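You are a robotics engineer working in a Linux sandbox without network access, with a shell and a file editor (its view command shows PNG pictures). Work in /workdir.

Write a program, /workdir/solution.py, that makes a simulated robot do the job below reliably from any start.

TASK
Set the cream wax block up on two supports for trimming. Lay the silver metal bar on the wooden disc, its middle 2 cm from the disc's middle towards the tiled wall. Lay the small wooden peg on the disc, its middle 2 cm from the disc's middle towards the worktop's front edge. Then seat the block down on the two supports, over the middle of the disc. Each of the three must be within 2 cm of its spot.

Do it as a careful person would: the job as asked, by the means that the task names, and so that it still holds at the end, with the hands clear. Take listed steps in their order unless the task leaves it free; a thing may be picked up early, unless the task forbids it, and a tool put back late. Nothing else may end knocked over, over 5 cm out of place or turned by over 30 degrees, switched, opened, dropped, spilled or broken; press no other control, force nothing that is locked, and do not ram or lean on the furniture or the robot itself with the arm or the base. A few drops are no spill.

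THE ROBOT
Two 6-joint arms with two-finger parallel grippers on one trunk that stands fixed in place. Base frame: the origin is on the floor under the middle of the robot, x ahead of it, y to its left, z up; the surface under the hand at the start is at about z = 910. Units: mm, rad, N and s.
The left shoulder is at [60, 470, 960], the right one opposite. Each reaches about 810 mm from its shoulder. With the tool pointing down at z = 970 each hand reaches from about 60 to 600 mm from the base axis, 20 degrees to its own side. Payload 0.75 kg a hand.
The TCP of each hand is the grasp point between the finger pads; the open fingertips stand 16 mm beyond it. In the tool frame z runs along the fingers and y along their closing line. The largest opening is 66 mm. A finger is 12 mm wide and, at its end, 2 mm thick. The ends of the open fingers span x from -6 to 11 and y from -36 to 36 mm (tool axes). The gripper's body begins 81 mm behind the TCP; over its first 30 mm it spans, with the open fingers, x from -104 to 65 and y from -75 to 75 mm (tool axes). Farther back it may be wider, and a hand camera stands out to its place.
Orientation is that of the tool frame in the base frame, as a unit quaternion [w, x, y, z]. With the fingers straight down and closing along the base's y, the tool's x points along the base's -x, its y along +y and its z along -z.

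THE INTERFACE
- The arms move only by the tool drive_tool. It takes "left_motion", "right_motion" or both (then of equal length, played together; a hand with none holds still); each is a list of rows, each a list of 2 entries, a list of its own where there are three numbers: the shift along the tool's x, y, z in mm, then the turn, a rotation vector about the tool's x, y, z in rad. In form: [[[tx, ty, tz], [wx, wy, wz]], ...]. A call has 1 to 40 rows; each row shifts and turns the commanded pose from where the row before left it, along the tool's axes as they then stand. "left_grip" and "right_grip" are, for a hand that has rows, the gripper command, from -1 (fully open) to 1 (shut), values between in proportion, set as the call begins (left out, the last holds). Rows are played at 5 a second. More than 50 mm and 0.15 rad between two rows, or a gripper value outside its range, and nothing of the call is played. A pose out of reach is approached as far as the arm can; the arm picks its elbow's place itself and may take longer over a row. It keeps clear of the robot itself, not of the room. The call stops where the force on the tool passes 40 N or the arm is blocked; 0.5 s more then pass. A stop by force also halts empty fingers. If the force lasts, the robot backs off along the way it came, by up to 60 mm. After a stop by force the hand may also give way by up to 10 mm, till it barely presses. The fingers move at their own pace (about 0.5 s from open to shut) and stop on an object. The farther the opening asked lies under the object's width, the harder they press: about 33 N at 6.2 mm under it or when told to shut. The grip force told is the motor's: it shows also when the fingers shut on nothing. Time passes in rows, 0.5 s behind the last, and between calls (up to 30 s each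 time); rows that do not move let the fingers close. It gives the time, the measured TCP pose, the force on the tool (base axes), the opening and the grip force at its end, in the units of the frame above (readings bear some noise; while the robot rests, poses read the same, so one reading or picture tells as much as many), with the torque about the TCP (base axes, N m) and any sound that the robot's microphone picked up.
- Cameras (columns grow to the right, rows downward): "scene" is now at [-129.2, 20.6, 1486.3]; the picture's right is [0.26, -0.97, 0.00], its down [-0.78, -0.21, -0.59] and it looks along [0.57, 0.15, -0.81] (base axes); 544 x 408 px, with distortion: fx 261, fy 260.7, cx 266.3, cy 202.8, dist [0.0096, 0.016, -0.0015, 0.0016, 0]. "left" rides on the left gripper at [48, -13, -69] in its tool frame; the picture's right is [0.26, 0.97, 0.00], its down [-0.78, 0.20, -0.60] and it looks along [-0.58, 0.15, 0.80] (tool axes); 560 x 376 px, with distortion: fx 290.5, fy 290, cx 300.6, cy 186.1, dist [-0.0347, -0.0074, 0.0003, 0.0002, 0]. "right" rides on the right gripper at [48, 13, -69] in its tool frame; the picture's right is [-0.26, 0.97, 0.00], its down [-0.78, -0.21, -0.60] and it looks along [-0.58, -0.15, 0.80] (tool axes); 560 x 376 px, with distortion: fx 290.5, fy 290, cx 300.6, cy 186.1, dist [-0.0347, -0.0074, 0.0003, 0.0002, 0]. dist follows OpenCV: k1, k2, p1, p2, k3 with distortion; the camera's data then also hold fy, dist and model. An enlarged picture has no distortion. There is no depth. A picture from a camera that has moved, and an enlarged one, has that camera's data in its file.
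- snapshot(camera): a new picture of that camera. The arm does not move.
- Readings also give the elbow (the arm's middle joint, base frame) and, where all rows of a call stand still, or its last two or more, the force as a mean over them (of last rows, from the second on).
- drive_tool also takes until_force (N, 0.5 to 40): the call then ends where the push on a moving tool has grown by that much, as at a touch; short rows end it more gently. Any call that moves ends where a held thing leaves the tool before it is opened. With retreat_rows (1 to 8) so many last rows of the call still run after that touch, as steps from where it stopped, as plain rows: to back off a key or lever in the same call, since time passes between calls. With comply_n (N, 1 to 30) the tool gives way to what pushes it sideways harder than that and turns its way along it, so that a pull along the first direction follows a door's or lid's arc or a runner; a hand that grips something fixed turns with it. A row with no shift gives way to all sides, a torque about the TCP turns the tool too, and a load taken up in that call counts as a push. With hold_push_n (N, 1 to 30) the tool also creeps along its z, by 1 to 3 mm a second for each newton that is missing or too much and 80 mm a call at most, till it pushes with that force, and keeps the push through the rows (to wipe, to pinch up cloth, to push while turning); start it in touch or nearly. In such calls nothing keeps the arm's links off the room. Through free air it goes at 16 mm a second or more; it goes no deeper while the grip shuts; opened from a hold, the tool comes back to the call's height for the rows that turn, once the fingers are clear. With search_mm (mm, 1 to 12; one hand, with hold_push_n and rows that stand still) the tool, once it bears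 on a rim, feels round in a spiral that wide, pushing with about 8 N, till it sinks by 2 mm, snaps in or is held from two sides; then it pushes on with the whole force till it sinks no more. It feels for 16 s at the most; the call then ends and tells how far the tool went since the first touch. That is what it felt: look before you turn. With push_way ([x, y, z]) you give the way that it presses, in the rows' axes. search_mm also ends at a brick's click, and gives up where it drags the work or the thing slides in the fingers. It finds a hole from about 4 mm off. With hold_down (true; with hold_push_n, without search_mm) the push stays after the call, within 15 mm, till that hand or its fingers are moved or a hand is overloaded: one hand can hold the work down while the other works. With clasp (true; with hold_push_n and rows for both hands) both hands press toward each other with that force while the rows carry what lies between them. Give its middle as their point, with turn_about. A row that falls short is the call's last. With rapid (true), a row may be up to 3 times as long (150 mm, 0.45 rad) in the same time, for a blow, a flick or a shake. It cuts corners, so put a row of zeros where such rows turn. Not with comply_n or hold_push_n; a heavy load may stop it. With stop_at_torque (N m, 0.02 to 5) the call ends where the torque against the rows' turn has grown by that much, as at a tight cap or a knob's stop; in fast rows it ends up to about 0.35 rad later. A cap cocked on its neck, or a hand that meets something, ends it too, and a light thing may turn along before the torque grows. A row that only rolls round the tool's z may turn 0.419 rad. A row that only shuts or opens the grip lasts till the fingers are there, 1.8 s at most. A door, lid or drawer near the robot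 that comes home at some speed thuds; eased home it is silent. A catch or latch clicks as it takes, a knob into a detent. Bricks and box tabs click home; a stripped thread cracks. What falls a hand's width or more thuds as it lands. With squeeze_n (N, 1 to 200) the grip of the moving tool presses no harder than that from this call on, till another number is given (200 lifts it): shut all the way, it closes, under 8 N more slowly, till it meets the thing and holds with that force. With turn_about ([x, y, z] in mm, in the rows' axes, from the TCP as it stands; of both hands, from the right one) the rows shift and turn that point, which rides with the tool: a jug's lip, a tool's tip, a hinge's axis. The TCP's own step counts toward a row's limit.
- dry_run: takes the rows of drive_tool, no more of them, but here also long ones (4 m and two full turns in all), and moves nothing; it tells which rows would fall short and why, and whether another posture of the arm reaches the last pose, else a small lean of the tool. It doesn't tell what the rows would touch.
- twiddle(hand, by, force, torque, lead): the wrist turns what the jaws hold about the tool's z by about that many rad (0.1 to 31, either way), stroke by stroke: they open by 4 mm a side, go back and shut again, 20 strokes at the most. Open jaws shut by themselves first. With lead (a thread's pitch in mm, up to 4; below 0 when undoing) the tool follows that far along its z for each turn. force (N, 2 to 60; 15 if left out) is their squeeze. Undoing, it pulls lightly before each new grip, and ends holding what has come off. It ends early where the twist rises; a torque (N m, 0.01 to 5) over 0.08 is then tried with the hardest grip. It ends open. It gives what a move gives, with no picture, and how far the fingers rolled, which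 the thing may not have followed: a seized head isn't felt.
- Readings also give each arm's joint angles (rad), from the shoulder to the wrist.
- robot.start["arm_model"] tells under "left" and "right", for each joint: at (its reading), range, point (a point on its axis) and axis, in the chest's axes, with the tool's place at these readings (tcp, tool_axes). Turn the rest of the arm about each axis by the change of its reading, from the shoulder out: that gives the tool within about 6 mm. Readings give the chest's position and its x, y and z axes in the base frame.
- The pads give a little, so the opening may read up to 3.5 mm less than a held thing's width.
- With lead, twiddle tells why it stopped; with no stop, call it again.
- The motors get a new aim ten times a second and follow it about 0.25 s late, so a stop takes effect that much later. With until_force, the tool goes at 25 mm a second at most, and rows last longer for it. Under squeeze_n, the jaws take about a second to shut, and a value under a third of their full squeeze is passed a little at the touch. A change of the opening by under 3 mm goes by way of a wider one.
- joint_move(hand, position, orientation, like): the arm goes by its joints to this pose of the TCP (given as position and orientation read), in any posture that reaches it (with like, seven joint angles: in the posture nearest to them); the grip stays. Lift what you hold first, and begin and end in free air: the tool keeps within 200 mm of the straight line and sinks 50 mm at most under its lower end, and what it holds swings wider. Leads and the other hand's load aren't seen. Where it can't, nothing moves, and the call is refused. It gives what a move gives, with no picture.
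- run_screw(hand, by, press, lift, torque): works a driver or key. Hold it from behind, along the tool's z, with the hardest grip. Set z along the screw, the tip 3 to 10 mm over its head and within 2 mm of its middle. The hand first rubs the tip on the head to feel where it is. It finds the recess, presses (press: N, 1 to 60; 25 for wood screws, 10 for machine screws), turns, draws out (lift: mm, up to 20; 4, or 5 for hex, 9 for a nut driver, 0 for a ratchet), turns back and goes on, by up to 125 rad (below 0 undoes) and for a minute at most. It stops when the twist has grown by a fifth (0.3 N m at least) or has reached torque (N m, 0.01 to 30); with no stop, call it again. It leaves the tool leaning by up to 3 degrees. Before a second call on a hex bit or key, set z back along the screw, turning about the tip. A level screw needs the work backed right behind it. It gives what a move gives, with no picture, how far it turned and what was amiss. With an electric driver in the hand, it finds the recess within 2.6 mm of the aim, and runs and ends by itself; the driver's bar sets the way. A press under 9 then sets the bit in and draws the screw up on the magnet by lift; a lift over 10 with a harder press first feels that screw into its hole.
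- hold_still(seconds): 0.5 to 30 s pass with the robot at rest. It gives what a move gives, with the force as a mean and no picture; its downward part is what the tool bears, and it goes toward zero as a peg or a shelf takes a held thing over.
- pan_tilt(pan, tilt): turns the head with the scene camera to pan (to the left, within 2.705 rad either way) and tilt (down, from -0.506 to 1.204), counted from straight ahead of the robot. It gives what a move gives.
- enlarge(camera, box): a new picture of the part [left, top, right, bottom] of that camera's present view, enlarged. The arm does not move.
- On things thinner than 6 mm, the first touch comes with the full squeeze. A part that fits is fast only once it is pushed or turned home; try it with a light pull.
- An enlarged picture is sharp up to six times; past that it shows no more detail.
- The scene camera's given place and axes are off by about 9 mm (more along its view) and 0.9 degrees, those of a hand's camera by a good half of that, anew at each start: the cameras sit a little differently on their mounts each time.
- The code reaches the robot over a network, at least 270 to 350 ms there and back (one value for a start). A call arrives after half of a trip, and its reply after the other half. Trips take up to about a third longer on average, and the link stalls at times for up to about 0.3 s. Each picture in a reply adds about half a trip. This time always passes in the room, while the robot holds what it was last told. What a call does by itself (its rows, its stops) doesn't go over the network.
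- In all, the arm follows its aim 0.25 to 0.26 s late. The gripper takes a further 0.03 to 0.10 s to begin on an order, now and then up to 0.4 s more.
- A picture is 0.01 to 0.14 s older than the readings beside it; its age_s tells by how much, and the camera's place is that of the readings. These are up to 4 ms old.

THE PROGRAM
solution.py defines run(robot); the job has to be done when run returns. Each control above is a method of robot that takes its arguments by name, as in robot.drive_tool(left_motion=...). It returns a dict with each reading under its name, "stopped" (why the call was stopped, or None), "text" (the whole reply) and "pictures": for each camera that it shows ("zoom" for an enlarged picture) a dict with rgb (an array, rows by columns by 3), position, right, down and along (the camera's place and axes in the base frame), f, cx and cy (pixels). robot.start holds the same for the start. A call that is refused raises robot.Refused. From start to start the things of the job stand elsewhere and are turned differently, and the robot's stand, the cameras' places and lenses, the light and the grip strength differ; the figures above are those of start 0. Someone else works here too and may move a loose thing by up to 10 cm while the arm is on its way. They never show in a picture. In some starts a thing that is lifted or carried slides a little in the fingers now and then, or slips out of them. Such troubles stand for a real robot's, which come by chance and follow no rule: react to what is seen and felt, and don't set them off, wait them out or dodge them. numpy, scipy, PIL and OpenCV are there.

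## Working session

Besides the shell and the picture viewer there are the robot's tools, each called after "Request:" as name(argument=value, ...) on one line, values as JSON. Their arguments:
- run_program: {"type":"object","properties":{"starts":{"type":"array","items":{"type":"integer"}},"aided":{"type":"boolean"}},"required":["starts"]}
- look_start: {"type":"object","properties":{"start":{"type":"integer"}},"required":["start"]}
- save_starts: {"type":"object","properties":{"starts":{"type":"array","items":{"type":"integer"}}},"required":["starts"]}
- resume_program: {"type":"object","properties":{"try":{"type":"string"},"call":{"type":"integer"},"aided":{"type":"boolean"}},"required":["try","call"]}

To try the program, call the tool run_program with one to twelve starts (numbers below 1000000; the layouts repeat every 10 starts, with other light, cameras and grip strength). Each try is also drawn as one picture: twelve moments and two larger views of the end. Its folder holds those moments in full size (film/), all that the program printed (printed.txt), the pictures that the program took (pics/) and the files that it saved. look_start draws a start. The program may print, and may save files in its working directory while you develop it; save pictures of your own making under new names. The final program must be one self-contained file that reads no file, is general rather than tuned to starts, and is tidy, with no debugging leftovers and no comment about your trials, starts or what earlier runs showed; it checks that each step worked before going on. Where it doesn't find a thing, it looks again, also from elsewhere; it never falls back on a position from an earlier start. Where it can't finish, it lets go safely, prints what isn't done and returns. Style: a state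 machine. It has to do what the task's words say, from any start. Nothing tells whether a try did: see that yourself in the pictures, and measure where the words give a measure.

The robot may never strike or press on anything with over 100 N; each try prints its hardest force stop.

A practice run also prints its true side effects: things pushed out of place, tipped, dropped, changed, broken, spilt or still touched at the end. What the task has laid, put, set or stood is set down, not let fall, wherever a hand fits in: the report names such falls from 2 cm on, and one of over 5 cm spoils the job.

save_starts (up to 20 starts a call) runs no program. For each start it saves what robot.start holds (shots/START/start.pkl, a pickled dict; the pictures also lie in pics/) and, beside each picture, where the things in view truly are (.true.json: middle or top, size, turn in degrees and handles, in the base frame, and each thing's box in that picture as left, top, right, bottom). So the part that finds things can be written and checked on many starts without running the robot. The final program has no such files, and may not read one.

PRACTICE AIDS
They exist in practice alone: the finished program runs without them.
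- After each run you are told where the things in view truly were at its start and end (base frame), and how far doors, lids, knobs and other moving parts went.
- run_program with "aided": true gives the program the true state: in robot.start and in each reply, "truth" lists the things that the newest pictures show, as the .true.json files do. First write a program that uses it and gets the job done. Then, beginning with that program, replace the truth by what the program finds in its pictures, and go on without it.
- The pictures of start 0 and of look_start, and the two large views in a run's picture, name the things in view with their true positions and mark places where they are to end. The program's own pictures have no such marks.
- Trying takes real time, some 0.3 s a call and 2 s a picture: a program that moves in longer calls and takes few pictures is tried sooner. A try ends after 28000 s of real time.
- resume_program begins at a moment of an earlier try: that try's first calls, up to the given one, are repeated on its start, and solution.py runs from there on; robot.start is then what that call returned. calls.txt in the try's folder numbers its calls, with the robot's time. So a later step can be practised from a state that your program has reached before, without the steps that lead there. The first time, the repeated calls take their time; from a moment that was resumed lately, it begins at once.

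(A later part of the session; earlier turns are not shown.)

```bash
cd /workdir && cat src/g_job.py; cat dev/appendix.py dev/build.sh
```

```text
# ---------------------------------------------------------------- the head camera

class Head:
    """The scene camera, with the correction of its pose that the calibration finds."""

    def __init__(self, robot):
        self.robot = robot
        self.correction = np.eye(4)
        robot.pan_tilt(pan=0.05, tilt=0.8)
        self.wide = View(robot.snapshot(camera="scene")["pictures"]["scene"])

    def close_up(self, point, width):
        """An enlarged view, about that many mm wide at the point."""
        point = apply(inverse(self.correction), point)
        size = self.wide.size * np.clip(width * self.wide.scale_at(point) / self.wide.size[0], 1 / 6, 1)
        corner = np.clip(self.wide.project(point) - size / 2, 0, self.wide.size - size)
        reply = self.robot.enlarge(camera="scene", box=np.r_[corner, corner + size].astype(int).tolist())
        view = View(reply["pictures"]["zoom"])
        view.pose = self.correction @ view.pose
        return view

    def overview(self):
        return [self.close_up([x, y, WORKTOP_Z], 480) for x in (380, 640) for y in (-270, 50, 370)]

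    def correct(self, move, views):
        self.correction = move @ self.correction
        for view in views:
            view.pose = move @ view.pose


# ---------------------------------------------------------------- the job

SURE = 0.6               # rating from which a thing counts as seen
TOLERANCE = 14.0         # how far from its spot a thing may be measured and still be left there
CARRY_Z = 955.0          # of a carried thing's underside: clear of the others
HOVER = 48.0             # over the pick-up pose
LEANING = np.array([30, 30, 5, 0.1, 0.1, 0.5])     # doubt about a thing that may rest on an edge
IN_HAND = np.array([10, 1.5, 5, 0.03, 0.3, 0.02])  # doubt about a thing between the fingers
MOST_VISITS = 16


class CannotFinish(Exception):
    pass


class Job:
    """The state machine: each state is a method that returns the next one."""

    def __init__(self, robot):
        self.robot = robot
        self.arms = [Arm(robot, "left"), Arm(robot, "right")]
        self.head = self.worktop = self.overview = self.setting = None
        self.bare_worktop = np.zeros((0, 3))    # points known to be worktop
        self.things = {}                        # name: pose, as last seen
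        self.arm = self.name = self.pick = self.place = None
        self.aside = None                       # where the thing goes, if not to its spot
        self.grip = None                        # the tool in the held thing's frame

    def run(self):
        state, visits = self.survey, Counter()
        try:
            while state is not None:
                visits[state.__name__] += 1
                if visits[state.__name__] > MOST_VISITS:
                    raise CannotFinish(f"too many tries at '{state.__name__}'")
                try:
                    state = state()
                except (Interrupted, self.robot.Refused) as reason:
                    print(f"Stopped in '{state.__name__}': {reason}")
                    state = self.recover
        except CannotFinish as reason:
            self.give_up(reason)

    # -- states: getting to know the scene

    def survey(self):
        """Takes the arms out of the view and maps the worktop."""
        for arm in self.arms:
            self.withdraw(arm)
        self.head = Head(self.robot)
        self.overview = self.head.overview()
        self.worktop = None
        return self.calibrate

    def calibrate(self):
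        """Levels the head camera by the hands' views, and gets its height from the disc's size."""
        rough, sightings = SpeckleMap(self.overview), []
        for arm in self.arms:
            for pose in self.lookouts(arm):
                arm.move([pose], opening=FULL_OPENING)
                view, matches = arm.look(rough)
                if matches is not None:
                    sightings.append((arm, arm.read, (view, *matches)))
                    break
            else:
                raise CannotFinish(f"the {arm.name} hand cannot tell where it is")
            self.withdraw(arm)
        self.head.correct(levelling(self.overview[0].eye, [seen for _, _, seen in sightings]),
                          self.overview)
        disc = search(SHAPES["disc"], self.overview, *WORK_AREA, doubt=ON_LEVEL + [0, 0, 20, 0, 0, 0])
        if rating_of(disc) > SURE:
            self.head.correct(pose_of(UP * (WORKTOP_Z - disc.pose[2, 3])), self.overview)
        self.worktop = SpeckleMap(self.overview)
        for arm, read, (view, _, _) in sightings:
            self.note_worktop(self.worktop.locate(view))
            arm.error = step_between(read, view.pose @ inverse(arm.mount))
        return self.find

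    def find(self):
        """Searches the worktop for every thing that is not where it was last seen."""
        views, self.overview = self.overview or self.head.overview(), None
        for name in ("disc", "block", "bar", "peg", "pitcher"):
            if not self.confirm(name, views):
                self.things.pop(name, None)
                self.seek(name, views, *WORK_AREA)
        return self.look_elsewhere if self.missing() else self.choose

    def look_elsewhere(self):
        """Searches for what is missing with the hand cameras."""
        for arm in self.arms:
            for pose in self.lookouts(arm):
                if self.missing():
                    arm.move([pose])
                    view, _ = arm.look(self.worktop)
                    for name in self.missing():
                        self.seek(name, [view], *WORK_AREA, cell=64)
            self.withdraw(arm)
        if self.missing():
            raise CannotFinish("not found: " + ", ".join(self.missing()))
        return self.choose

    # -- states: moving one thing

    def choose(self):
        """Picks the first step that is not done, and the arm and grip for it."""
        if not self.undone():
            print("Done: the block is seated on the bar and the peg.")
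            return None
        self.name, self.aside = self.undone()[0], None
        if self.name == "bar" or self.setting is None:
            self.setting = choose_setting(self.arms, self.things)
        target = target_of(self.name, self.things, self.setting)
        blocker = self.in_the_way(target)
        if blocker is not None:
            self.name = blocker
            transfer, self.aside = self.plan_aside(None)
        else:
            transfer = plan_transfer(self.arms, self.name, self.things[self.name], target, self.things)
            if transfer.cost > 7:
                first_leg, spot = self.plan_aside(target)
                if first_leg.cost + 5 < transfer.cost:
                    transfer, self.aside = first_leg, spot
        if transfer.arm is None:
            raise CannotFinish(f"no arm can move the {self.name}")
        self.arm, self.pick, self.place = transfer.arm, transfer.pick, transfer.place
        return self.approach

    def approach(self):
        """Brings the open hand over the thing and makes sure that it is still there."""
        arm, tool = self.arm, self.pick.tool
        back = (15 * tool[:3, 0] - HOVER * tool[:3, 2]) * [1, 1, 0]
        hover = min((shifted(tool, UP * HOVER + share * back) for share in (1, 0.5, 0)),
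                    key=lambda pose: crowding(hand_points(arm, pose, FULL_OPENING), self.things))
        arm.move(route(arm, arm.pose, shifted(hover, UP * 40), self.things) + [hover],
                 opening=FULL_OPENING)
        views = [self.head.close_up(self.things[self.name][:3, 3], 300)]
        view, matches = arm.look(self.worktop)
        self.note_worktop(matches)
        if not self.follow(views + [view] * (matches is not None), LEANING):
            return self.start_over(f"the {self.name} is not where it was")
        return self.grasp

    def grasp(self):
        """Lines the fingers up just over the thing, goes down round it and shuts them."""
        arm, size = self.arm, SHAPES[self.name].size
        arm.close_in(shifted(self.pick.tool, UP * (size[2] + 5)), opening=HOLDS[self.name].opening)
        view, matches = arm.look(self.worktop)
        if matches is not None and not self.follow([view], ON_LEVEL):
            return self.start_over(f"the {self.name} is not under the hand")
        self.line_up(self.pick.tool, min(3.0, (HOLDS[self.name].opening - size[1]) / 6))
        arm.close_in(self.pick.tool, speed=40)
        for _ in range(3):
            if arm.pose[2, 3] > self.pick.tool[2, 3] + 1.2:
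                arm.step(-UP * min(arm.pose[2, 3] - self.pick.tool[2, 3], 5))
        if arm.pose[2, 3] > self.pick.tool[2, 3] + 5:
            return self.start_over(f"the fingers did not get down beside the {self.name}")
        arm.grip(0)
        if not self.holding():
            arm.grip(HOLDS[self.name].opening)
            return self.start_over(f"the fingers missed the {self.name}")
        self.grip = squared_grip(arm.pose, self.things[self.name])
        return self.carry

    def carry(self):
        """Lifts the thing and takes it to over its place."""
        arm = self.arm
        height = CARRY_Z + arm.pose[2, 3] - self.underside()
        arm.rise_to(height)
        if not self.holding():
            return self.start_over(f"the {self.name} stayed behind")
        hover = shifted(self.place.tool, UP * 24)
        level = max(height + 22, hover[2, 3] + 15)
        start, end = (shifted(pose, UP * (level - pose[2, 3])) for pose in (arm.pose, hover))
        arm.move(route(arm, start, end, self.things) + [hover], speed=150)
        return self.aim

    def aim(self):
        """Checks the place and how the thing sits in the fingers, and plans the last move by both."""
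        arm, shape = self.arm, SHAPES[self.name]
        if not self.holding():
            return self.start_over(f"the {self.name} slipped out")
        hand_view, matches = arm.look(self.worktop)
        view = self.head.close_up(self.place.tool[:3, 3], 320)
        held = fit_shape(shape, [view, hand_view], arm.pose @ inverse(self.grip), IN_HAND)
        self.grip = squared_grip(arm.pose, held.pose)
        self.things[self.name] = held.pose
        if self.aside is None and not self.confirm("disc", [view]):
            raise CannotFinish("the disc has moved")
        self.place = plan_place(arm, self.name, self.target(), self.grip, self.things)
        if self.place.tool is None:
            raise CannotFinish("cannot place")
        return self.set_down

    def set_down(self):
        """Lowers the thing till it bears, lets go and withdraws."""
        arm, tool = self.arm, self.place.tool
        arm.close_in(shifted(tool, UP * 9), speed=40)
        self.line_up(tool, 2.0)
        arm.close_in(shifted(tool, -UP * 2), speed=25)
        self.lower_till_it_bears()
        self.things[self.name] = self.target()
        self.let_go()
        self.withdraw(arm)
        return self.check

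    def check(self):
        """Looks at what was set down, and at what lies near it."""
        view = self.head.close_up(self.things[self.name][:3, 3], 300)
        near = [name for name in ("disc", "block", "bar", "peg")
                if view.shows(view.project(self.things[name][:3, 3]), 90)]
        return self.choose if all([self.confirm(name, [view]) for name in near]) else self.find

    def recover(self):
        """Goes on after a move that ended early."""
        if self.worktop is None:
            return self.survey
        if self.grip is not None and self.holding():
            return self.carry
        return self.start_over("the move was cut short")

    def start_over(self, reason):
        print(f"Looking again: {reason}.")
        if self.grip is not None:
            self.let_go()
        for arm in self.arms:
            self.withdraw(arm)
        return self.find

    def give_up(self, reason):
        print(f"Not done ({reason}): " + ", ".join(self.undone()))

    # -- what is where

    def missing(self):
        return [name for name in ("disc", "block", "bar", "peg") if name not in self.things]

    def covering(self, name):
        return [(SHAPES[other], pose) for other, pose in self.things.items() if other != name]

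    def confirm(self, name, views, doubt=ON_LEVEL):
        """Whether the views show the thing about where it was; if so, its pose is refined."""
        if name not in self.things:
            return False
        fit = fit_shape(SHAPES[name], views, self.things[name], doubt, hidden_by=self.covering(name))
        if rating_of(fit) > SURE:
            self.things[name] = fit.pose
        return rating_of(fit) > SURE

    def seek(self, name, views, low, high, cell=128):
        """Searches an area for a thing, and notes it if it is there."""
        fit = search(SHAPES[name], views, low, high, cell=cell)
        if fit is not None and rating_of(fit) > SURE:
            self.things[name] = fit.pose

    def note_worktop(self, matches):
        if matches is not None:
            self.bare_worktop = np.vstack([self.bare_worktop, matches[1]])

    def is_done(self, name):
        if name not in self.things or "disc" not in self.things:
            return False
        pose = self.things[name]
        offset = pose[:3, 3] - spot_of(name, self.things["disc"])
        return np.hypot(*offset[:2]) < TOLERANCE

    def undone(self):
        """The steps from the first one on that does not hold."""
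        return list(itertools.dropwhile(self.is_done, STEPS))

    def target(self):
        return target_of(self.name, self.things, self.setting) if self.aside is None else self.aside

    def in_the_way(self, target):
        return None

    def plan_aside(self, target):
        return Transfer(np.inf, None, None, None), None

    # -- pieces of moves

    @staticmethod
    def lookouts(arm):
        """Poses, well above everything, from which a hand camera overlooks the worktop."""
        return [nudged(pose_of([x, y * arm.side, 1085], attitude(heading * arm.side)), arm.error)
                for x, y, heading in ((310, 170, -45), (300, 30, -20), (400, 200, -80))]

    def withdraw(self, arm):
        if np.linalg.norm(arm.pose[:3, 3] - arm.rest_pose[:3, 3]) > 30:
            raised = shifted(arm.pose, UP * max(1050 - arm.pose[2, 3], 15))
            arm.move([raised] + route(arm, raised, arm.rest_pose, self.things), speed=250)

    def follow(self, views, doubt):
        """Refines the thing's pose and the pick-up with it; False if either fails."""
        if not self.confirm(self.name, views, doubt):
            return False
        pick = plan_pick(self.arm, self.name, self.things[self.name], self.pick.grip, self.things)
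        if pick.tool is None or np.linalg.norm(step_between(self.pick.tool, pick.tool)[3:]) > 0.8:
            return False
        self.pick = pick
        return True

    def line_up(self, tool, tolerance):
        """Corrects the hand, at its present height, till it is over the pose."""
        for _ in range(4):
            lack = (tool[:3, 3] - self.arm.pose[:3, 3]) * [1, 1, 0]
            if abs(lack @ tool[:3, 1]) < tolerance and np.linalg.norm(lack) < 3:
                break
            self.arm.step(lack)

    def lower_till_it_bears(self, most=4):
        """Goes down in short steps till the hand no longer follows."""
        for _ in range(most):
            before = self.arm.pose[2, 3]
            self.arm.step(-UP * 4, speed=25)
            if before - self.arm.pose[2, 3] < 1.5:
                break

    def holding(self):
        return abs(self.arm.opening + 1 - SHAPES[self.name].size[1]) < 4.5

    def underside(self):
        """The height of the held thing's lowest corner."""
        length, width, _ = SHAPES[self.name].size
        corners = box_points((-length / 2, length / 2), (-width / 2, width / 2), (0, 0), length)
        return apply(self.arm.pose @ inverse(self.grip), corners)[:, 2].min()

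    def let_go(self):
        self.grip = None
        self.arm.grip(SHAPES[self.name].size[1] + RELEASE_GAP)
        self.arm.step(UP * 50)


def squared_grip(tool, thing):
    """The tool's pose in the frame of a thing that the fingers have centred and squared."""
    held = inverse(tool) @ thing
    up = unit(held[:3, 2] * [1, 0, 1])
    across = np.array([0.0, 1.0, 0.0])
    return inverse(pose_of(held[:3, 3] * [1, 0, 1], np.array([np.cross(across, up), across, up]).T))


def run(robot):
    Job(robot).run()


_plain_run = run
def run(robot):
    import pickle
    log=[('start',{},robot.start)]
    class Proxy:
        start=robot.start; Refused=robot.Refused
        def __getattr__(s,n):
            def f(**k):
                try: r=getattr(robot,n)(**k)
                except robot.Refused as e:
                    log.append((n,k,str(e))); raise
                log.append((n,k,r)); return r
            return f
    try: _plain_run(Proxy())
    finally: pickle.dump(log,open('log.pkl','wb'))
cd /workdir; cat src/*.py > solution.py; [ "$1" = final ] || cat dev/appendix.py >> solution.py; python3 -c "import solution"
```

```bash
cd /workdir && cat dev/replay.py dev/lib.py dev/layouts.py dev/mont.py; ls runs runs/006_start0 runs/006_start0/pics; cat runs/006_start0/calls.txt | cut -c1-140 | tail -50
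```

```text
"""replay.py RUNDIR [-v] : replays a logged run with its own program and traces it."""
import sys,pickle,numpy as np,os
sys.path.insert(0,'/workdir/dev')
np.set_printoptions(precision=1,suppress=True,linewidth=200)
d=sys.argv[1];V='-v' in sys.argv
src=open(d+'/solution.py').read().split('_plain_run = run')[0]
exec(compile(src,'sol','exec'))
log=pickle.load(open(d+'/log.pkl','rb'))
class End(BaseException):pass
class Fake:
    start=log[0][2];i=0
    class Refused(Exception):pass
    def __getattr__(s,n):
        def f(**k):
            Fake.i+=1
            if Fake.i>=len(log) or log[Fake.i][0]!=n: print('DIVERGED',n);raise End
            r=log[Fake.i][2]
            if isinstance(r,str): raise s.Refused(r)
            return r
        return f
def ang(T):
    h,r,p=Rotation.from_matrix(T[:3,:3]@FINGERS_DOWN).as_euler('ZXY',True);return '(h%.0f l%.0f r%.0f)'%(h,-p,r)
def f3(v): return '['+' '.join('%.1f'%x for x in v)+']'
_vi=View.__init__
def vi(s,p): _vi(s,p);s.rgb=p['rgb'];s.call=Fake.i
View.__init__=vi
_play=Arm.play
def play(s,aims,opening=None):
    try:_play(s,aims,opening)
    finally:
        r=log[min(Fake.i,len(log)-1)][2]
        if V and isinstance(r,dict):print('   %3d %s n%d'%(Fake.i,s.name[0],len(aims)),f3(s.pose[:3,3]),ang(s.pose),'lag',f3(s.read[:3,3]-s.aim[:3,3]),'w',s.opening,'F',r.get(s.name+'_contact_force'))
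Arm.play=play
_look=Arm.look
def look(s,w):
    v,m=_look(s,w);print('   %3d look'%Fake.i,s.name[0],None if m is None else len(m[0]),f3(s.error[:3]),f3(np.degrees(s.error[3:])));return v,m
Arm.look=look
FITS=[]
_fit=fit_shape
def fit_shape(shape,views,start,*a,**k):
    f=_fit(shape,views,start,*a,**k);n=[n for n,s in SHAPES.items() if s is shape];n=n[0] if n else '?'
    who=sys._getframe(1).f_code.co_name
    FITS.append((Fake.i,n,shape,views,f,who))
    if who in('confirm','aim','follow') and (V or rating_of(f)<.8 or who!='confirm'):print('   %3d %s'%(Fake.i,who),n,f3(f.pose[:3,3]),'yaw %.0f tilt %.0f'%(yaw_of(f.pose),tilt_of(f.pose)),'d',f3((inverse(start)@f.pose)[:3,3]),'sup %.2f shown %.2f like %.2f'%f[1:4])
    return f
def wrap(n):
    o=getattr(Job,n)
    def g(s):
        t=[r['time_s'] for _,_,r in log[:Fake.i+1] if isinstance(r,dict) and 'time_s' in r][-1]
        x=''
        if n=='approach':x='%s %s pick %s %s place %s %s aside=%s'%(s.name,s.arm.name,f3(s.pick.tool[:3,3]),ang(s.pick.tool),f3(s.place.tool[:3,3]),ang(s.place.tool),s.aside is not None)
        if n=='set_down':x='%s %s'%(f3(s.place.tool[:3,3]),ang(s.place.tool))
        if n=='choose':x=' '.join('%s%s%.0f'%(k,f3(p[:3,3]),yaw_of(p)) for k,p in s.things.items())
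        if V or x:print(Fake.i,'t%.0f'%t,n,x)
        return o(s)
    g.__name__=n;setattr(Job,n,g)
for n in 'survey calibrate find look_elsewhere choose approach grasp carry aim set_down check recover'.split():
    if hasattr(Job,n):wrap(n)
job=Job(Fake())
try: job.run()
except End: pass
for a in sys.argv[2:]:
    if a.startswith('-d'):
        from mont import mont
        calls=[int(x) for x in a[2:].split(',') if x];ims={}
        for i,n,sh,views,f,who in FITS:
            if (i in calls or not calls) and who in('confirm','aim','follow') and len(views)<3:
                for v in views:
                    im=ims.setdefault(v.call,cv2.putText(v.rgb[:,:,::-1].copy(),str(v.call),(5,20),0,.6,(0,0,255),2))
                    for u in v.project(apply(f.pose,outline(sh,f.pose,v.eye,3)[0])):
                        if v.shows(u): im[int(u[1]+.5),int(u[0]+.5)]=(255,0,0)
        mont(list(ims.values()),3,'/workdir/pics/m.png')
import glob,pickle,sys,time
import numpy as np
np.set_printoptions(precision=1,suppress=True,linewidth=170)
sys.path.insert(0,'/workdir/dev')
from mont import mont
from base import q2R
for f in sorted(glob.glob('/workdir/src/*.py')): exec(compile(open(f).read(),f,'exec'))
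def pic(r): return list(r['pictures'].values())[0]
def draw(rgb,view,items,k=2,crop=None):
    im=cv2.resize(rgb[:,:,::-1],None,fx=k,fy=k,interpolation=cv2.INTER_CUBIC)
    for sh,pose in items:
        P=view.project(apply(pose,outline(sh,pose,view.eye,2.5)[0]))
        for u in P: cv2.circle(im,(int((u[0]+.5)*k),int((u[1]+.5)*k)),1,(0,0,255),-1)
    if crop:
        c=((P.max(0)+P.min(0))/2*k).astype(int);x=max(c[0]-crop[0]//2,0);y=max(c[1]-crop[1]//2,0);im=im[y:y+crop[1],x:x+crop[0]]
    return im
from lib import *
import json
class FR:
    start=pickle.load(open('/workdir/shots/0/start.pkl','rb'))
def layout(i):
    T={}
    for j in(i,i+10):
      for c in ['scene','left','right']:
        for t in json.load(open(f'/workdir/shots/{j}/pics/000_{c}.true.json'))['things']: T[t['name'].split()[-1]]=np.array(t['centre'])*[1,1,0]+[0,0,910]
    return {'disc':pose_of(T['lid']),'bar':pose_of(T['bar'],turn('z',90)),'peg':pose_of(T['peg'],turn('z',90)),'block':pose_of(T['block']),'pitcher':pose_of(T['pitcher']+[9,-25,0])}
def ang(T):
    h,r,p=Rotation.from_matrix(T[:3,:3]@FINGERS_DOWN).as_euler('ZXY',True);return '(h%.0f l%.0f r%.0f)'%(h,-p,r)
if __name__=='__main__':
  arms=[Arm(FR,n) for n in('left','right')]
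  for i in map(int,sys.argv[1:]):
    th=layout(i);t=time.time();yaw=choose_setting(arms,th);print(i,'yaw',yaw,'%.1fs'%(time.time()-t))
    for n in STEPS:
        t=time.time();tg=target_of(n,th,yaw);p=plan_transfer(arms,n,th[n],tg,th)
        if p.arm: print('   ',n,'%.1f'%p.cost,p.arm.name,'%.0f'%apply(p.pick.grip,TIP)[0],'pick',ang(p.pick.tool),'%.0f'%p.arm.spare_reach(p.pick.tool),'place',ang(p.place.tool),'%.0f'%p.arm.spare_reach(p.place.tool),'pit %.0f'%min(clearance(hand_points(p.arm,x.tool,66),'pitcher',th['pitcher']) for x in(p.pick,p.place)),len(route(p.arm,shifted(p.pick.tool,UP*50),shifted(p.place.tool,UP*35),th)),'%.1fs'%(time.time()-t))
        else: print('   ',n,'none')
        th[n]=tg
import sys,cv2,numpy as np,os
def mont(ims,cols,out,size=None):
    H=max(i.shape[0] for i in ims);W=max(i.shape[1] for i in ims)
    if size: W,H=size
    L=[]
    for i in ims:
        if size:
            s=min(W/i.shape[1],H/i.shape[0]); i=cv2.resize(i,(int(i.shape[1]*s),int(i.shape[0]*s)),interpolation=cv2.INTER_AREA if s<1 else cv2.INTER_CUBIC)
        c=np.zeros((H,W,3),np.uint8);c[:i.shape[0],:i.shape[1]]=i;L.append(c)
    while len(L)%cols:L.append(np.zeros((H,W,3),np.uint8))
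    cv2.imwrite(out,np.vstack([np.hstack(L[i:i+cols]) for i in range(0,len(L),cols)]))
if __name__=='__main__':
    ims=[]
    for f in sys.argv[2:]:
        i=cv2.imread(f);cv2.putText(i,os.path.basename(f)[:-4],(4,16),0,.5,(0,0,255),1);ims.append(i)
    mont(ims,int(sys.argv[1]),'/workdir/pics/m.png')
runs:
002_start7
003_start0
004_start1
004_start13
004_start17
004_start4
004_start5
004_start9
005_start1
006_start0

runs/006_start0:
calls.txt
film
film.png
log.pkl
pics
printed.txt
solution.py

runs/006_start0/pics:
000_left.json
000_left.png
000_right.json
000_right.png
000_scene.json
000_scene.png
005_scene.json
005_scene.png
006_zoom.json
006_zoom.png
007_zoom.json
007_zoom.png
008_zoom.json
008_zoom.png
009_zoom.json
009_zoom.png
010_zoom.json
010_zoom.png
011_zoom.json
011_zoom.png
015_left.json
015_left.png
020_right.json
020_right.png
025_zoom.json
025_zoom.png
026_left.json
026_left.png
029_zoom.json
029_zoom.png
030_zoom.json
030_zoom.png
031_zoom.json
031_zoom.png
032_zoom.json
032_zoom.png
033_zoom.json
033_zoom.png
034_zoom.json
034_zoom.png
037_zoom.json
037_zoom.png
038_left.json
038_left.png
040_left.json
040_left.png
048_left.json
048_left.png
049_zoom.json
049_zoom.png
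058_zoom.json
058_zoom.png
060_zoom.json
060_zoom.png
062_left.json
062_left.png
064_left.json
064_left.png
070_left.json
070_left.png
072_zoom.json
072_zoom.png
081_zoom.json
081_zoom.png
083_zoom.json
083_zoom.png
084_left.json
084_left.png
087_left.json
087_left.png
096_left.json
096_left.png
097_zoom.json
097_zoom.png
106_zoom.json
106_zoom.png
107_zoom.json
107_zoom.png
108_zoom.json
108_zoom.png
109_zoom.json
109_zoom.png
110_zoom.json
110_zoom.png
111_zoom.json
111_zoom.png
112_zoom.json
112_zoom.png
43 97.4 s drive_tool
44 99.8 s drive_tool
45 102.1 s drive_tool
46 107.0 s drive_tool
47 107.4 s enlarge
48 112.6 s drive_tool
49 113.0 s enlarge
50 113.7 s snapshot
51 116.5 s drive_tool
52 116.9 s snapshot
53 119.0 s drive_tool
54 120.5 s drive_tool
55 122.6 s drive_tool
56 126.5 s drive_tool
57 127.0 s snapshot
58 127.9 s enlarge
59 129.6 s drive_tool
60 131.5 s drive_tool
61 132.8 s drive_tool
62 134.7 s drive_tool
63 137.1 s drive_tool
64 142.0 s drive_tool
65 142.4 s enlarge
66 146.4 s drive_tool
67 146.8 s enlarge
68 147.3 s snapshot
69 150.0 s drive_tool
70 150.3 s snapshot
71 152.1 s drive_tool
72 154.2 s drive_tool
73 155.3 s drive_tool
74 156.8 s drive_tool
75 158.8 s drive_tool
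76 160.1 s drive_tool
77 164.9 s drive_tool
78 165.2 s snapshot
79 166.3 s enlarge
80 168.1 s drive_tool
81 169.9 s drive_tool
82 171.2 s drive_tool
83 172.9 s drive_tool
84 175.3 s drive_tool
85 180.2 s drive_tool
86 180.6 s enlarge
87 181.3 s enlarge
88 181.9 s enlarge
89 182.4 s enlarge
90 183.0 s enlarge
91 183.6 s enlarge
92 184.2 s enlarge
```

```bash
cd /workdir && python3 dev/replay.py runs/006_start0 -v -d47,65,86,79,78 | cut -c1-190
```

```text
0 t0 survey 
     1 l n7 [262.1 459.7 1099.1] (h-0 l-1 r0) lag [2.1 -0.3 -0.9] w 65.9 F [10.5, -2.2, 9.1]
     2 r n14 [260.9 -460.9 1098.7] (h-0 l-0 r1) lag [0.9 -0.9 -1.3] w 65.9 F [9.8, 1.6, 6.3]
10 t7 calibrate 
    11 l n12 [308.8 172.5 1085.3] (h-45 l0 r0) lag [-1.2 2.5 0.3] w 65.9 F [-9.6, 13.3, -9.0]
    13 look l 600 [7.1 -3.5 -0.7] [0.5 0.5 -1.7]
    14 l n10 [270.3 455.5 1097.5] (h-2 l-1 r0) lag [3.2 -1.0 -1.8] w 65.9 F [11.7, -2.1, 7.6]
    15 r n12 [308.2 -173.7 1088.6] (h45 l0 r0) lag [-1.8 -3.7 3.6] w 65.9 F [-9.0, -11.9, -9.4]
    17 look r 391 [12.5 6.1 -2.1] [-3.7 -7.4 -3.2]
    18 r n10 [274.0 -454.2 1096.2] (h-3 l8 r-2) lag [1.5 -0.3 -1.7] w 65.9 F [10.9, 1.9, 5.9]
18 t30 find 
18 t30 choose disc[593.8 182.5 910.0]-0 block[527.1 285.5 910.0]-0 bar[349.3 -53.5 910.0]90 peg[325.1 178.2 910.0]90 pitcher[578.9 475.7 910.0]-0
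18 t30 approach bar left pick [349.2 -12.3 929.5] (h-90 l16 r0) place [609.2 224.4 944.0] (h-85 l16 r3) aside=False
    19 l n21 [351.2 17.2 981.8] (h-90 l16 r0) lag [2.1 1.8 4.3] w 65.9 F [2.4, -2.7, 6.8]
    21 look l 135 [12.1 -1.0 1.6] [0.5 0.4 -2.1]
    21 confirm bar [348.8 -51.0 910.3] yaw 92 tilt 0 d [2.5 0.5 0.3] sup 0.14 shown 1.00 like 0.92
Looking again: the bar is not where it was.
    22 l n21 [274.8 458.0 1099.8] (h-2 l-1 r0) lag [2.7 -1.0 -1.8] w 65.9 F [9.8, -1.6, 2.9]
22 t60 find 
    28 confirm disc [594.0 182.5 910.0] yaw -0 tilt 0 d [0.1 -0.0 0.0] sup 1.00 shown 1.00 like 1.00
    28 confirm block [527.3 285.4 910.0] yaw -0 tilt 0 d [0.2 -0.0 0.0] sup 0.88 shown 1.00 like 1.00
    28 confirm bar [351.9 -51.5 910.0] yaw 97 tilt 0 d [1.9 -2.6 0.0] sup 0.34 shown 1.00 like 0.76
    28 confirm peg [325.1 178.2 910.0] yaw 90 tilt 0 d [0.0 0.0 -0.0] sup 1.00 shown 1.00 like 1.00
    28 confirm pitcher [578.9 475.8 910.0] yaw -0 tilt 0 d [-0.1 0.1 0.0] sup 0.90 shown 0.77 like 0.96
28 t60 choose disc[594.0 182.5 910.0]-0 block[527.3 285.4 910.0]-0 peg[325.1 178.2 910.0]90 pitcher[578.9 475.8 910.0]-0 bar[357.5 -136.5 910.0]89
28 t60 approach bar left pick [358.1 -92.6 930.1] (h-91 l28 r0) place [610.1 227.1 944.1] (h-85 l28 r0) aside=False
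    29 l n22 [360.1 -56.2 981.9] (h-90 l28 r0) lag [1.6 0.6 3.8] w 65.9 F [3.0, -2.8, 6.1]
    31 look l 115 [11.8 -1.0 1.2] [0.5 -0.0 -2.1]
    31 confirm bar [358.1 -137.0 909.5] yaw 89 tilt 1 d [-0.5 -0.6 -0.5] sup 0.94 shown 1.00 like 0.89
31 t74 grasp 
    32 l n7 [357.4 -90.0 940.9] (h-92 l27 r1) lag [1.0 2.7 -2.8] w 46.0 F [-13.6, 22.0, -3.0]
    33 look l 40 [12.0 -1.1 1.4] [0.5 0.1 -2.1]
    33 confirm bar [358.0 -137.0 909.5] yaw 89 tilt 1 d [0.0 0.0 -0.0] sup 0.94 shown 1.00 like 0.76
    34 l n3 [359.7 -94.7 935.5] (h-91 l29 r2) lag [2.6 -0.1 3.2] w 46.0 F [2.4, -2.6, 6.3]
    35 l n1 [359.7 -94.1 930.5] (h-91 l28 r2) lag [2.6 0.5 3.2] w 46.0 F [3.7, -4.6, 8.8]
    36 l n2 [358.8 -94.7 930.5] (h-91 l29 r2) lag [1.7 -0.1 3.2] w 21.1 F [-1.9, 3.4, 5.7]
36 t84 carry 
    37 l n6 [357.1 -93.6 975.5] (h-91 l27 r1) lag [-0.0 1.0 -12.7] w 21.1 F [-11.0, 18.8, -7.3]
    38 l n23 [609.8 226.2 966.4] (h-85 l28 r-0) lag [-0.3 -0.9 -1.7] w 21.1 F [10.2, -3.2, 6.2]
38 t91 aim 
    39 look l 40 [10.2 -2.0 0.5] [-0.0 0.1 -2.4]
    40 aim bar [611.4 184.0 945.0] yaw -86 tilt 0 d [-1.7 -0.1 0.8] sup 0.95 shown 0.87 like 0.87
    40 confirm disc [593.8 182.3 910.0] yaw -0 tilt 0 d [-0.2 -0.1 0.0] sup 1.00 shown 0.68 like 0.97
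40 t91 set_down [610.1 223.7 944.1] (h-85 l29 r0)
    41 l n3 [610.7 225.1 956.1] (h-85 l29 r0) lag [0.7 -0.3 1.1] w 21.1 F [9.1, -2.1, 5.6]
    42 l n5 [610.8 224.0 943.8] (h-85 l29 r0) lag [1.4 -0.0 2.8] w 21.1 F [18.4, -3.5, 11.5]
    43 l n2 [611.1 223.8 943.4] (h-85 l30 r0) lag [1.7 -0.2 6.4] w 21.1 F [22.4, -4.7, 14.6]
    44 l n2 [611.0 223.7 943.6] (h-85 l30 r0) lag [1.6 -0.3 6.6] w 34.0 F [7.5, -1.1, 1.5]
    45 l n7 [608.9 224.9 986.1] (h-85 l29 r0) lag [-0.5 0.9 -0.9] w 34.0 F [-30.2, 8.2, -7.6]
    46 l n20 [273.2 457.0 1099.2] (h-3 l-0 r-0) lag [3.0 -1.0 -1.3] w 34.0 F [12.4, -1.5, 7.1]
46 t107 check 
    47 confirm disc [593.7 182.2 910.0] yaw -0 tilt 0 d [-0.1 -0.1 0.0] sup 1.00 shown 0.84 like 0.83
    47 confirm bar [614.4 182.0 924.0] yaw 95 tilt 0 d [-1.3 -0.6 -0.0] sup 0.95 shown 1.00 like 0.75
47 t107 choose disc[593.7 182.2 910.0]-0 block[527.3 285.4 910.0]-0 peg[325.1 178.2 910.0]90 pitcher[578.9 475.8 910.0]-0 bar[614.4 182.0 924.0]95
47 t107 approach peg left pick [325.1 177.5 929.5] (h-90 l16 r0) place [573.8 180.1 943.5] (h-85 l16 r0) aside=False
    48 l n20 [325.8 205.6 983.1] (h-90 l16 r1) lag [0.8 0.5 5.6] w 65.9 F [1.2, -1.6, 5.9]
    50 look l 207 [10.9 -1.8 1.5] [0.2 0.6 -2.2]
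    50 confirm peg [325.2 178.2 910.0] yaw 90 tilt 2 d [-0.1 -0.1 -0.0] sup 1.00 shown 1.00 like 1.00
50 t113 grasp 
    51 l n6 [324.9 177.3 945.8] (h-90 l16 r2) lag [1.1 0.0 5.3] w 34.0 F [1.0, -1.2, 5.9]
    52 look l 88 [11.2 -2.0 1.0] [0.4 0.5 -2.1]
    52 confirm peg [325.3 178.6 910.0] yaw 90 tilt 2 d [0.5 -0.1 0.0] sup 1.00 shown 0.83 like 1.00
    53 l n3 [324.3 178.8 929.6] (h-90 l16 r2) lag [1.1 0.1 5.2] w 34.0 F [3.3, 0.2, 12.6]
    54 l n2 [323.8 178.3 929.0] (h-90 l16 r2) lag [0.6 -0.4 4.6] w 8.7 F [-1.0, 1.9, 6.1]
54 t120 carry 
    55 l n6 [320.5 179.7 971.3] (h-90 l14 r0) lag [-2.7 1.0 -13.5] w 8.7 F [0.5, -1.0, -10.6]
    56 l n15 [573.1 179.1 965.4] (h-85 l16 r-0) lag [-0.7 -1.0 -2.1] w 8.7 F [11.3, -5.6, 6.4]
56 t126 aim 
    57 look l 45 [9.9 -1.6 0.5] [0.2 0.4 -2.1]
    58 aim peg [572.2 179.2 945.5] yaw -85 tilt 1 d [-0.6 0.0 0.4] sup 0.96 shown 0.63 like 1.00
    58 confirm disc [593.8 182.2 910.0] yaw -0 tilt 0 d [0.2 -0.0 0.0] sup 1.00 shown 0.72 like 0.94
58 t126 set_down [574.0 180.3 942.6] (h-85 l17 r0)
    59 l n3 [574.1 180.9 952.5] (h-85 l16 r-0) lag [-0.2 -1.5 -2.1] w 8.7 F [12.0, -6.3, 5.7]
    60 l n4 [574.8 181.1 942.6] (h-85 l17 r0) lag [0.6 -0.8 -0.1] w 8.7 F [22.0, -8.8, 13.9]
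    61 l n2 [575.1 181.0 942.6] (h-85 l17 r0) lag [0.9 -0.9 3.9] w 8.7 F [21.8, -9.9, 15.4]
    62 l n2 [576.0 180.7 942.6] (h-85 l17 r0) lag [1.8 -1.2 3.9] w 21.9 F [20.5, -9.3, 7.7]
    63 l n7 [572.8 181.3 987.8] (h-85 l17 r0) lag [-1.4 -0.6 -0.9] w 21.9 F [-29.1, 12.7, -9.2]
    64 l n20 [272.3 457.8 1099.3] (h-2 l-0 r-0) lag [2.4 -0.6 -1.2] w 21.9 F [11.6, -2.6, 7.3]
64 t142 check 
    65 confirm disc [590.5 181.4 910.0] yaw -0 tilt 0 d [-3.4 -0.8 0.0] sup 1.00 shown 0.81 like 0.85
    65 confirm bar [612.4 181.3 924.0] yaw 95 tilt 0 d [-0.5 2.0 -0.0] sup 0.97 shown 1.00 like 0.76
    65 confirm peg [573.1 181.3 924.0] yaw 95 tilt 0 d [0.5 0.8 0.0] sup 0.82 shown 1.00 like 1.00
65 t142 choose disc[590.5 181.4 910.0]-0 block[527.3 285.4 910.0]-0 peg[573.1 181.3 924.0]95 pitcher[578.9 475.8 910.0]-0 bar[612.4 181.3 924.0]95
65 t142 approach block left pick [526.7 285.5 932.4] (h-0 l22 r-0) place [591.7 180.1 959.3] (h-85 l22 r3) aside=False
    66 l n14 [494.7 285.7 986.0] (h0 l22 r-0) lag [-0.0 0.1 5.6] w 65.9 F [1.9, 0.0, 6.2]
    68 look l 205 [12.7 -1.9 0.4] [1.0 1.1 -1.5]
    68 confirm block [528.1 285.2 909.6] yaw -0 tilt 2 d [0.8 -0.2 -0.4] sup 0.97 shown 0.92 like 1.00
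68 t146 grasp 
    69 l n5 [523.4 285.6 958.9] (h-0 l21 r-1) lag [-4.8 0.0 -1.6] w 65.9 F [-15.1, 6.2, -2.4]
    70 look l 165 [12.6 -1.8 -0.2] [1.0 1.1 -1.6]
    70 confirm block [528.2 285.2 909.6] yaw -0 tilt 2 d [0.1 -0.0 0.0] sup 0.99 shown 0.65 like 0.62
    71 l n1 [528.6 285.3 958.7] (h-0 l22 r-1) lag [-4.3 -0.4 -1.2] w 65.9 F [-16.3, 6.8, -2.7]
    72 l n6 [530.9 284.3 938.0] (h-0 l23 r-2) lag [-0.8 -1.9 4.8] w 65.9 F [2.3, -1.7, 7.1]
    73 l n1 [531.3 284.6 932.8] (h-0 l23 r-2) lag [-0.4 -1.6 4.6] w 65.9 F [3.5, -1.6, 7.3]
    74 l n2 [531.8 284.5 932.3] (h-1 l23 r-2) lag [0.1 -1.7 4.1] w 55.3 F [4.6, -3.4, 9.8]
74 t157 carry 
    75 l n6 [528.2 286.1 968.3] (h-0 l20 r-1) lag [-3.5 -0.1 -21.5] w 55.3 F [-0.1, 0.0, -10.0]
    76 l n2 [528.7 285.9 981.6] (h-0 l20 r-1) lag [-3.0 -0.3 -21.7] w 55.3 F [0.2, -0.8, -9.8]
    77 l n19 [591.0 180.1 981.0] (h-85 l22 r2) lag [-0.7 0.0 -2.3] w 55.3 F [9.9, -3.4, 4.7]
77 t165 aim 
    78 look l 84 [9.8 -1.8 0.6] [0.2 0.3 -2.2]
    79 aim block [590.1 182.1 958.6] yaw -85 tilt 5 d [1.2 0.2 -0.1] sup 0.92 shown 0.61 like 0.99
    79 confirm disc [590.4 181.5 910.0] yaw -0 tilt 0 d [-0.1 0.1 0.0] sup 1.00 shown 0.61 like 0.83
79 t165 set_down [592.0 177.0 959.7] (h-85 l23 r3)
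    80 l n3 [591.7 179.1 974.1] (h-85 l23 r4) lag [-0.3 1.3 2.6] w 55.3 F [4.4, -2.0, 6.4]
    81 l n5 [591.7 177.3 957.8] (h-85 l23 r3) lag [-0.5 1.6 2.7] w 55.3 F [-13.1, 6.1, -0.2]
    82 l n2 [592.3 176.8 957.6] (h-85 l23 r3) lag [0.1 1.1 6.5] w 55.3 F [9.9, -3.9, 11.9]
    83 l n2 [592.7 176.1 957.3] (h-85 l24 r3) lag [0.5 0.4 6.2] w 65.9 F [13.2, -6.2, 4.6]
    84 l n7 [590.6 176.0 1000.0] (h-85 l23 r3) lag [-1.6 0.3 -1.1] w 65.9 F [-29.7, 12.9, -8.5]
    85 l n20 [272.7 457.2 1098.0] (h-3 l-0 r-0) lag [2.9 -1.0 -2.6] w 65.9 F [11.4, -1.1, 6.2]
85 t180 check 
    86 confirm disc [590.4 181.5 910.0] yaw -0 tilt 0 d [0.0 -0.0 0.0] sup 1.00 shown 0.61 like 0.48
    86 confirm block [592.0 177.5 935.5] yaw 96 tilt 0 d [-2.0 1.1 0.0] sup 0.97 shown 1.00 like 0.98
    86 confirm bar [612.0 181.0 924.0] yaw 95 tilt 0 d [-0.3 0.5 -0.0] sup 0.97 shown 0.29 like 0.67
    86 confirm peg [573.5 178.4 924.0] yaw 97 tilt 0 d [-2.9 -0.1 -0.0] sup 0.92 shown 0.49 like 0.64
86 t180 find 
    92 confirm disc [590.7 181.6 910.0] yaw -0 tilt 0 d [0.2 0.1 -0.0] sup 1.00 shown 0.61 like 0.49
    92 confirm block [592.0 177.6 935.5] yaw 96 tilt 0 d [0.1 -0.0 0.0] sup 0.93 shown 1.00 like 0.98
    92 confirm bar [612.1 180.8 924.0] yaw 95 tilt 0 d [-0.4 0.4 -0.0] sup 0.97 shown 0.30 like 0.69
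    92 confirm peg [574.4 178.7 924.0] yaw 95 tilt 0 d [0.1 -0.9 -0.0] sup 0.97 shown 0.49 like 0.46
    92 confirm pitcher [578.8 475.6 910.0] yaw -0 tilt 0 d [-0.1 -0.1 0.0] sup 0.87 shown 0.77 like 0.96
92 t180 choose disc[590.7 181.6 910.0]-0 block[592.0 177.6 935.5]96 peg[574.4 178.7 924.0]95 pitcher[578.8 475.6 910.0]-0 bar[595.7 -182.2 910.0]-0
Not done (no arm can move the bar): bar, peg, block
```

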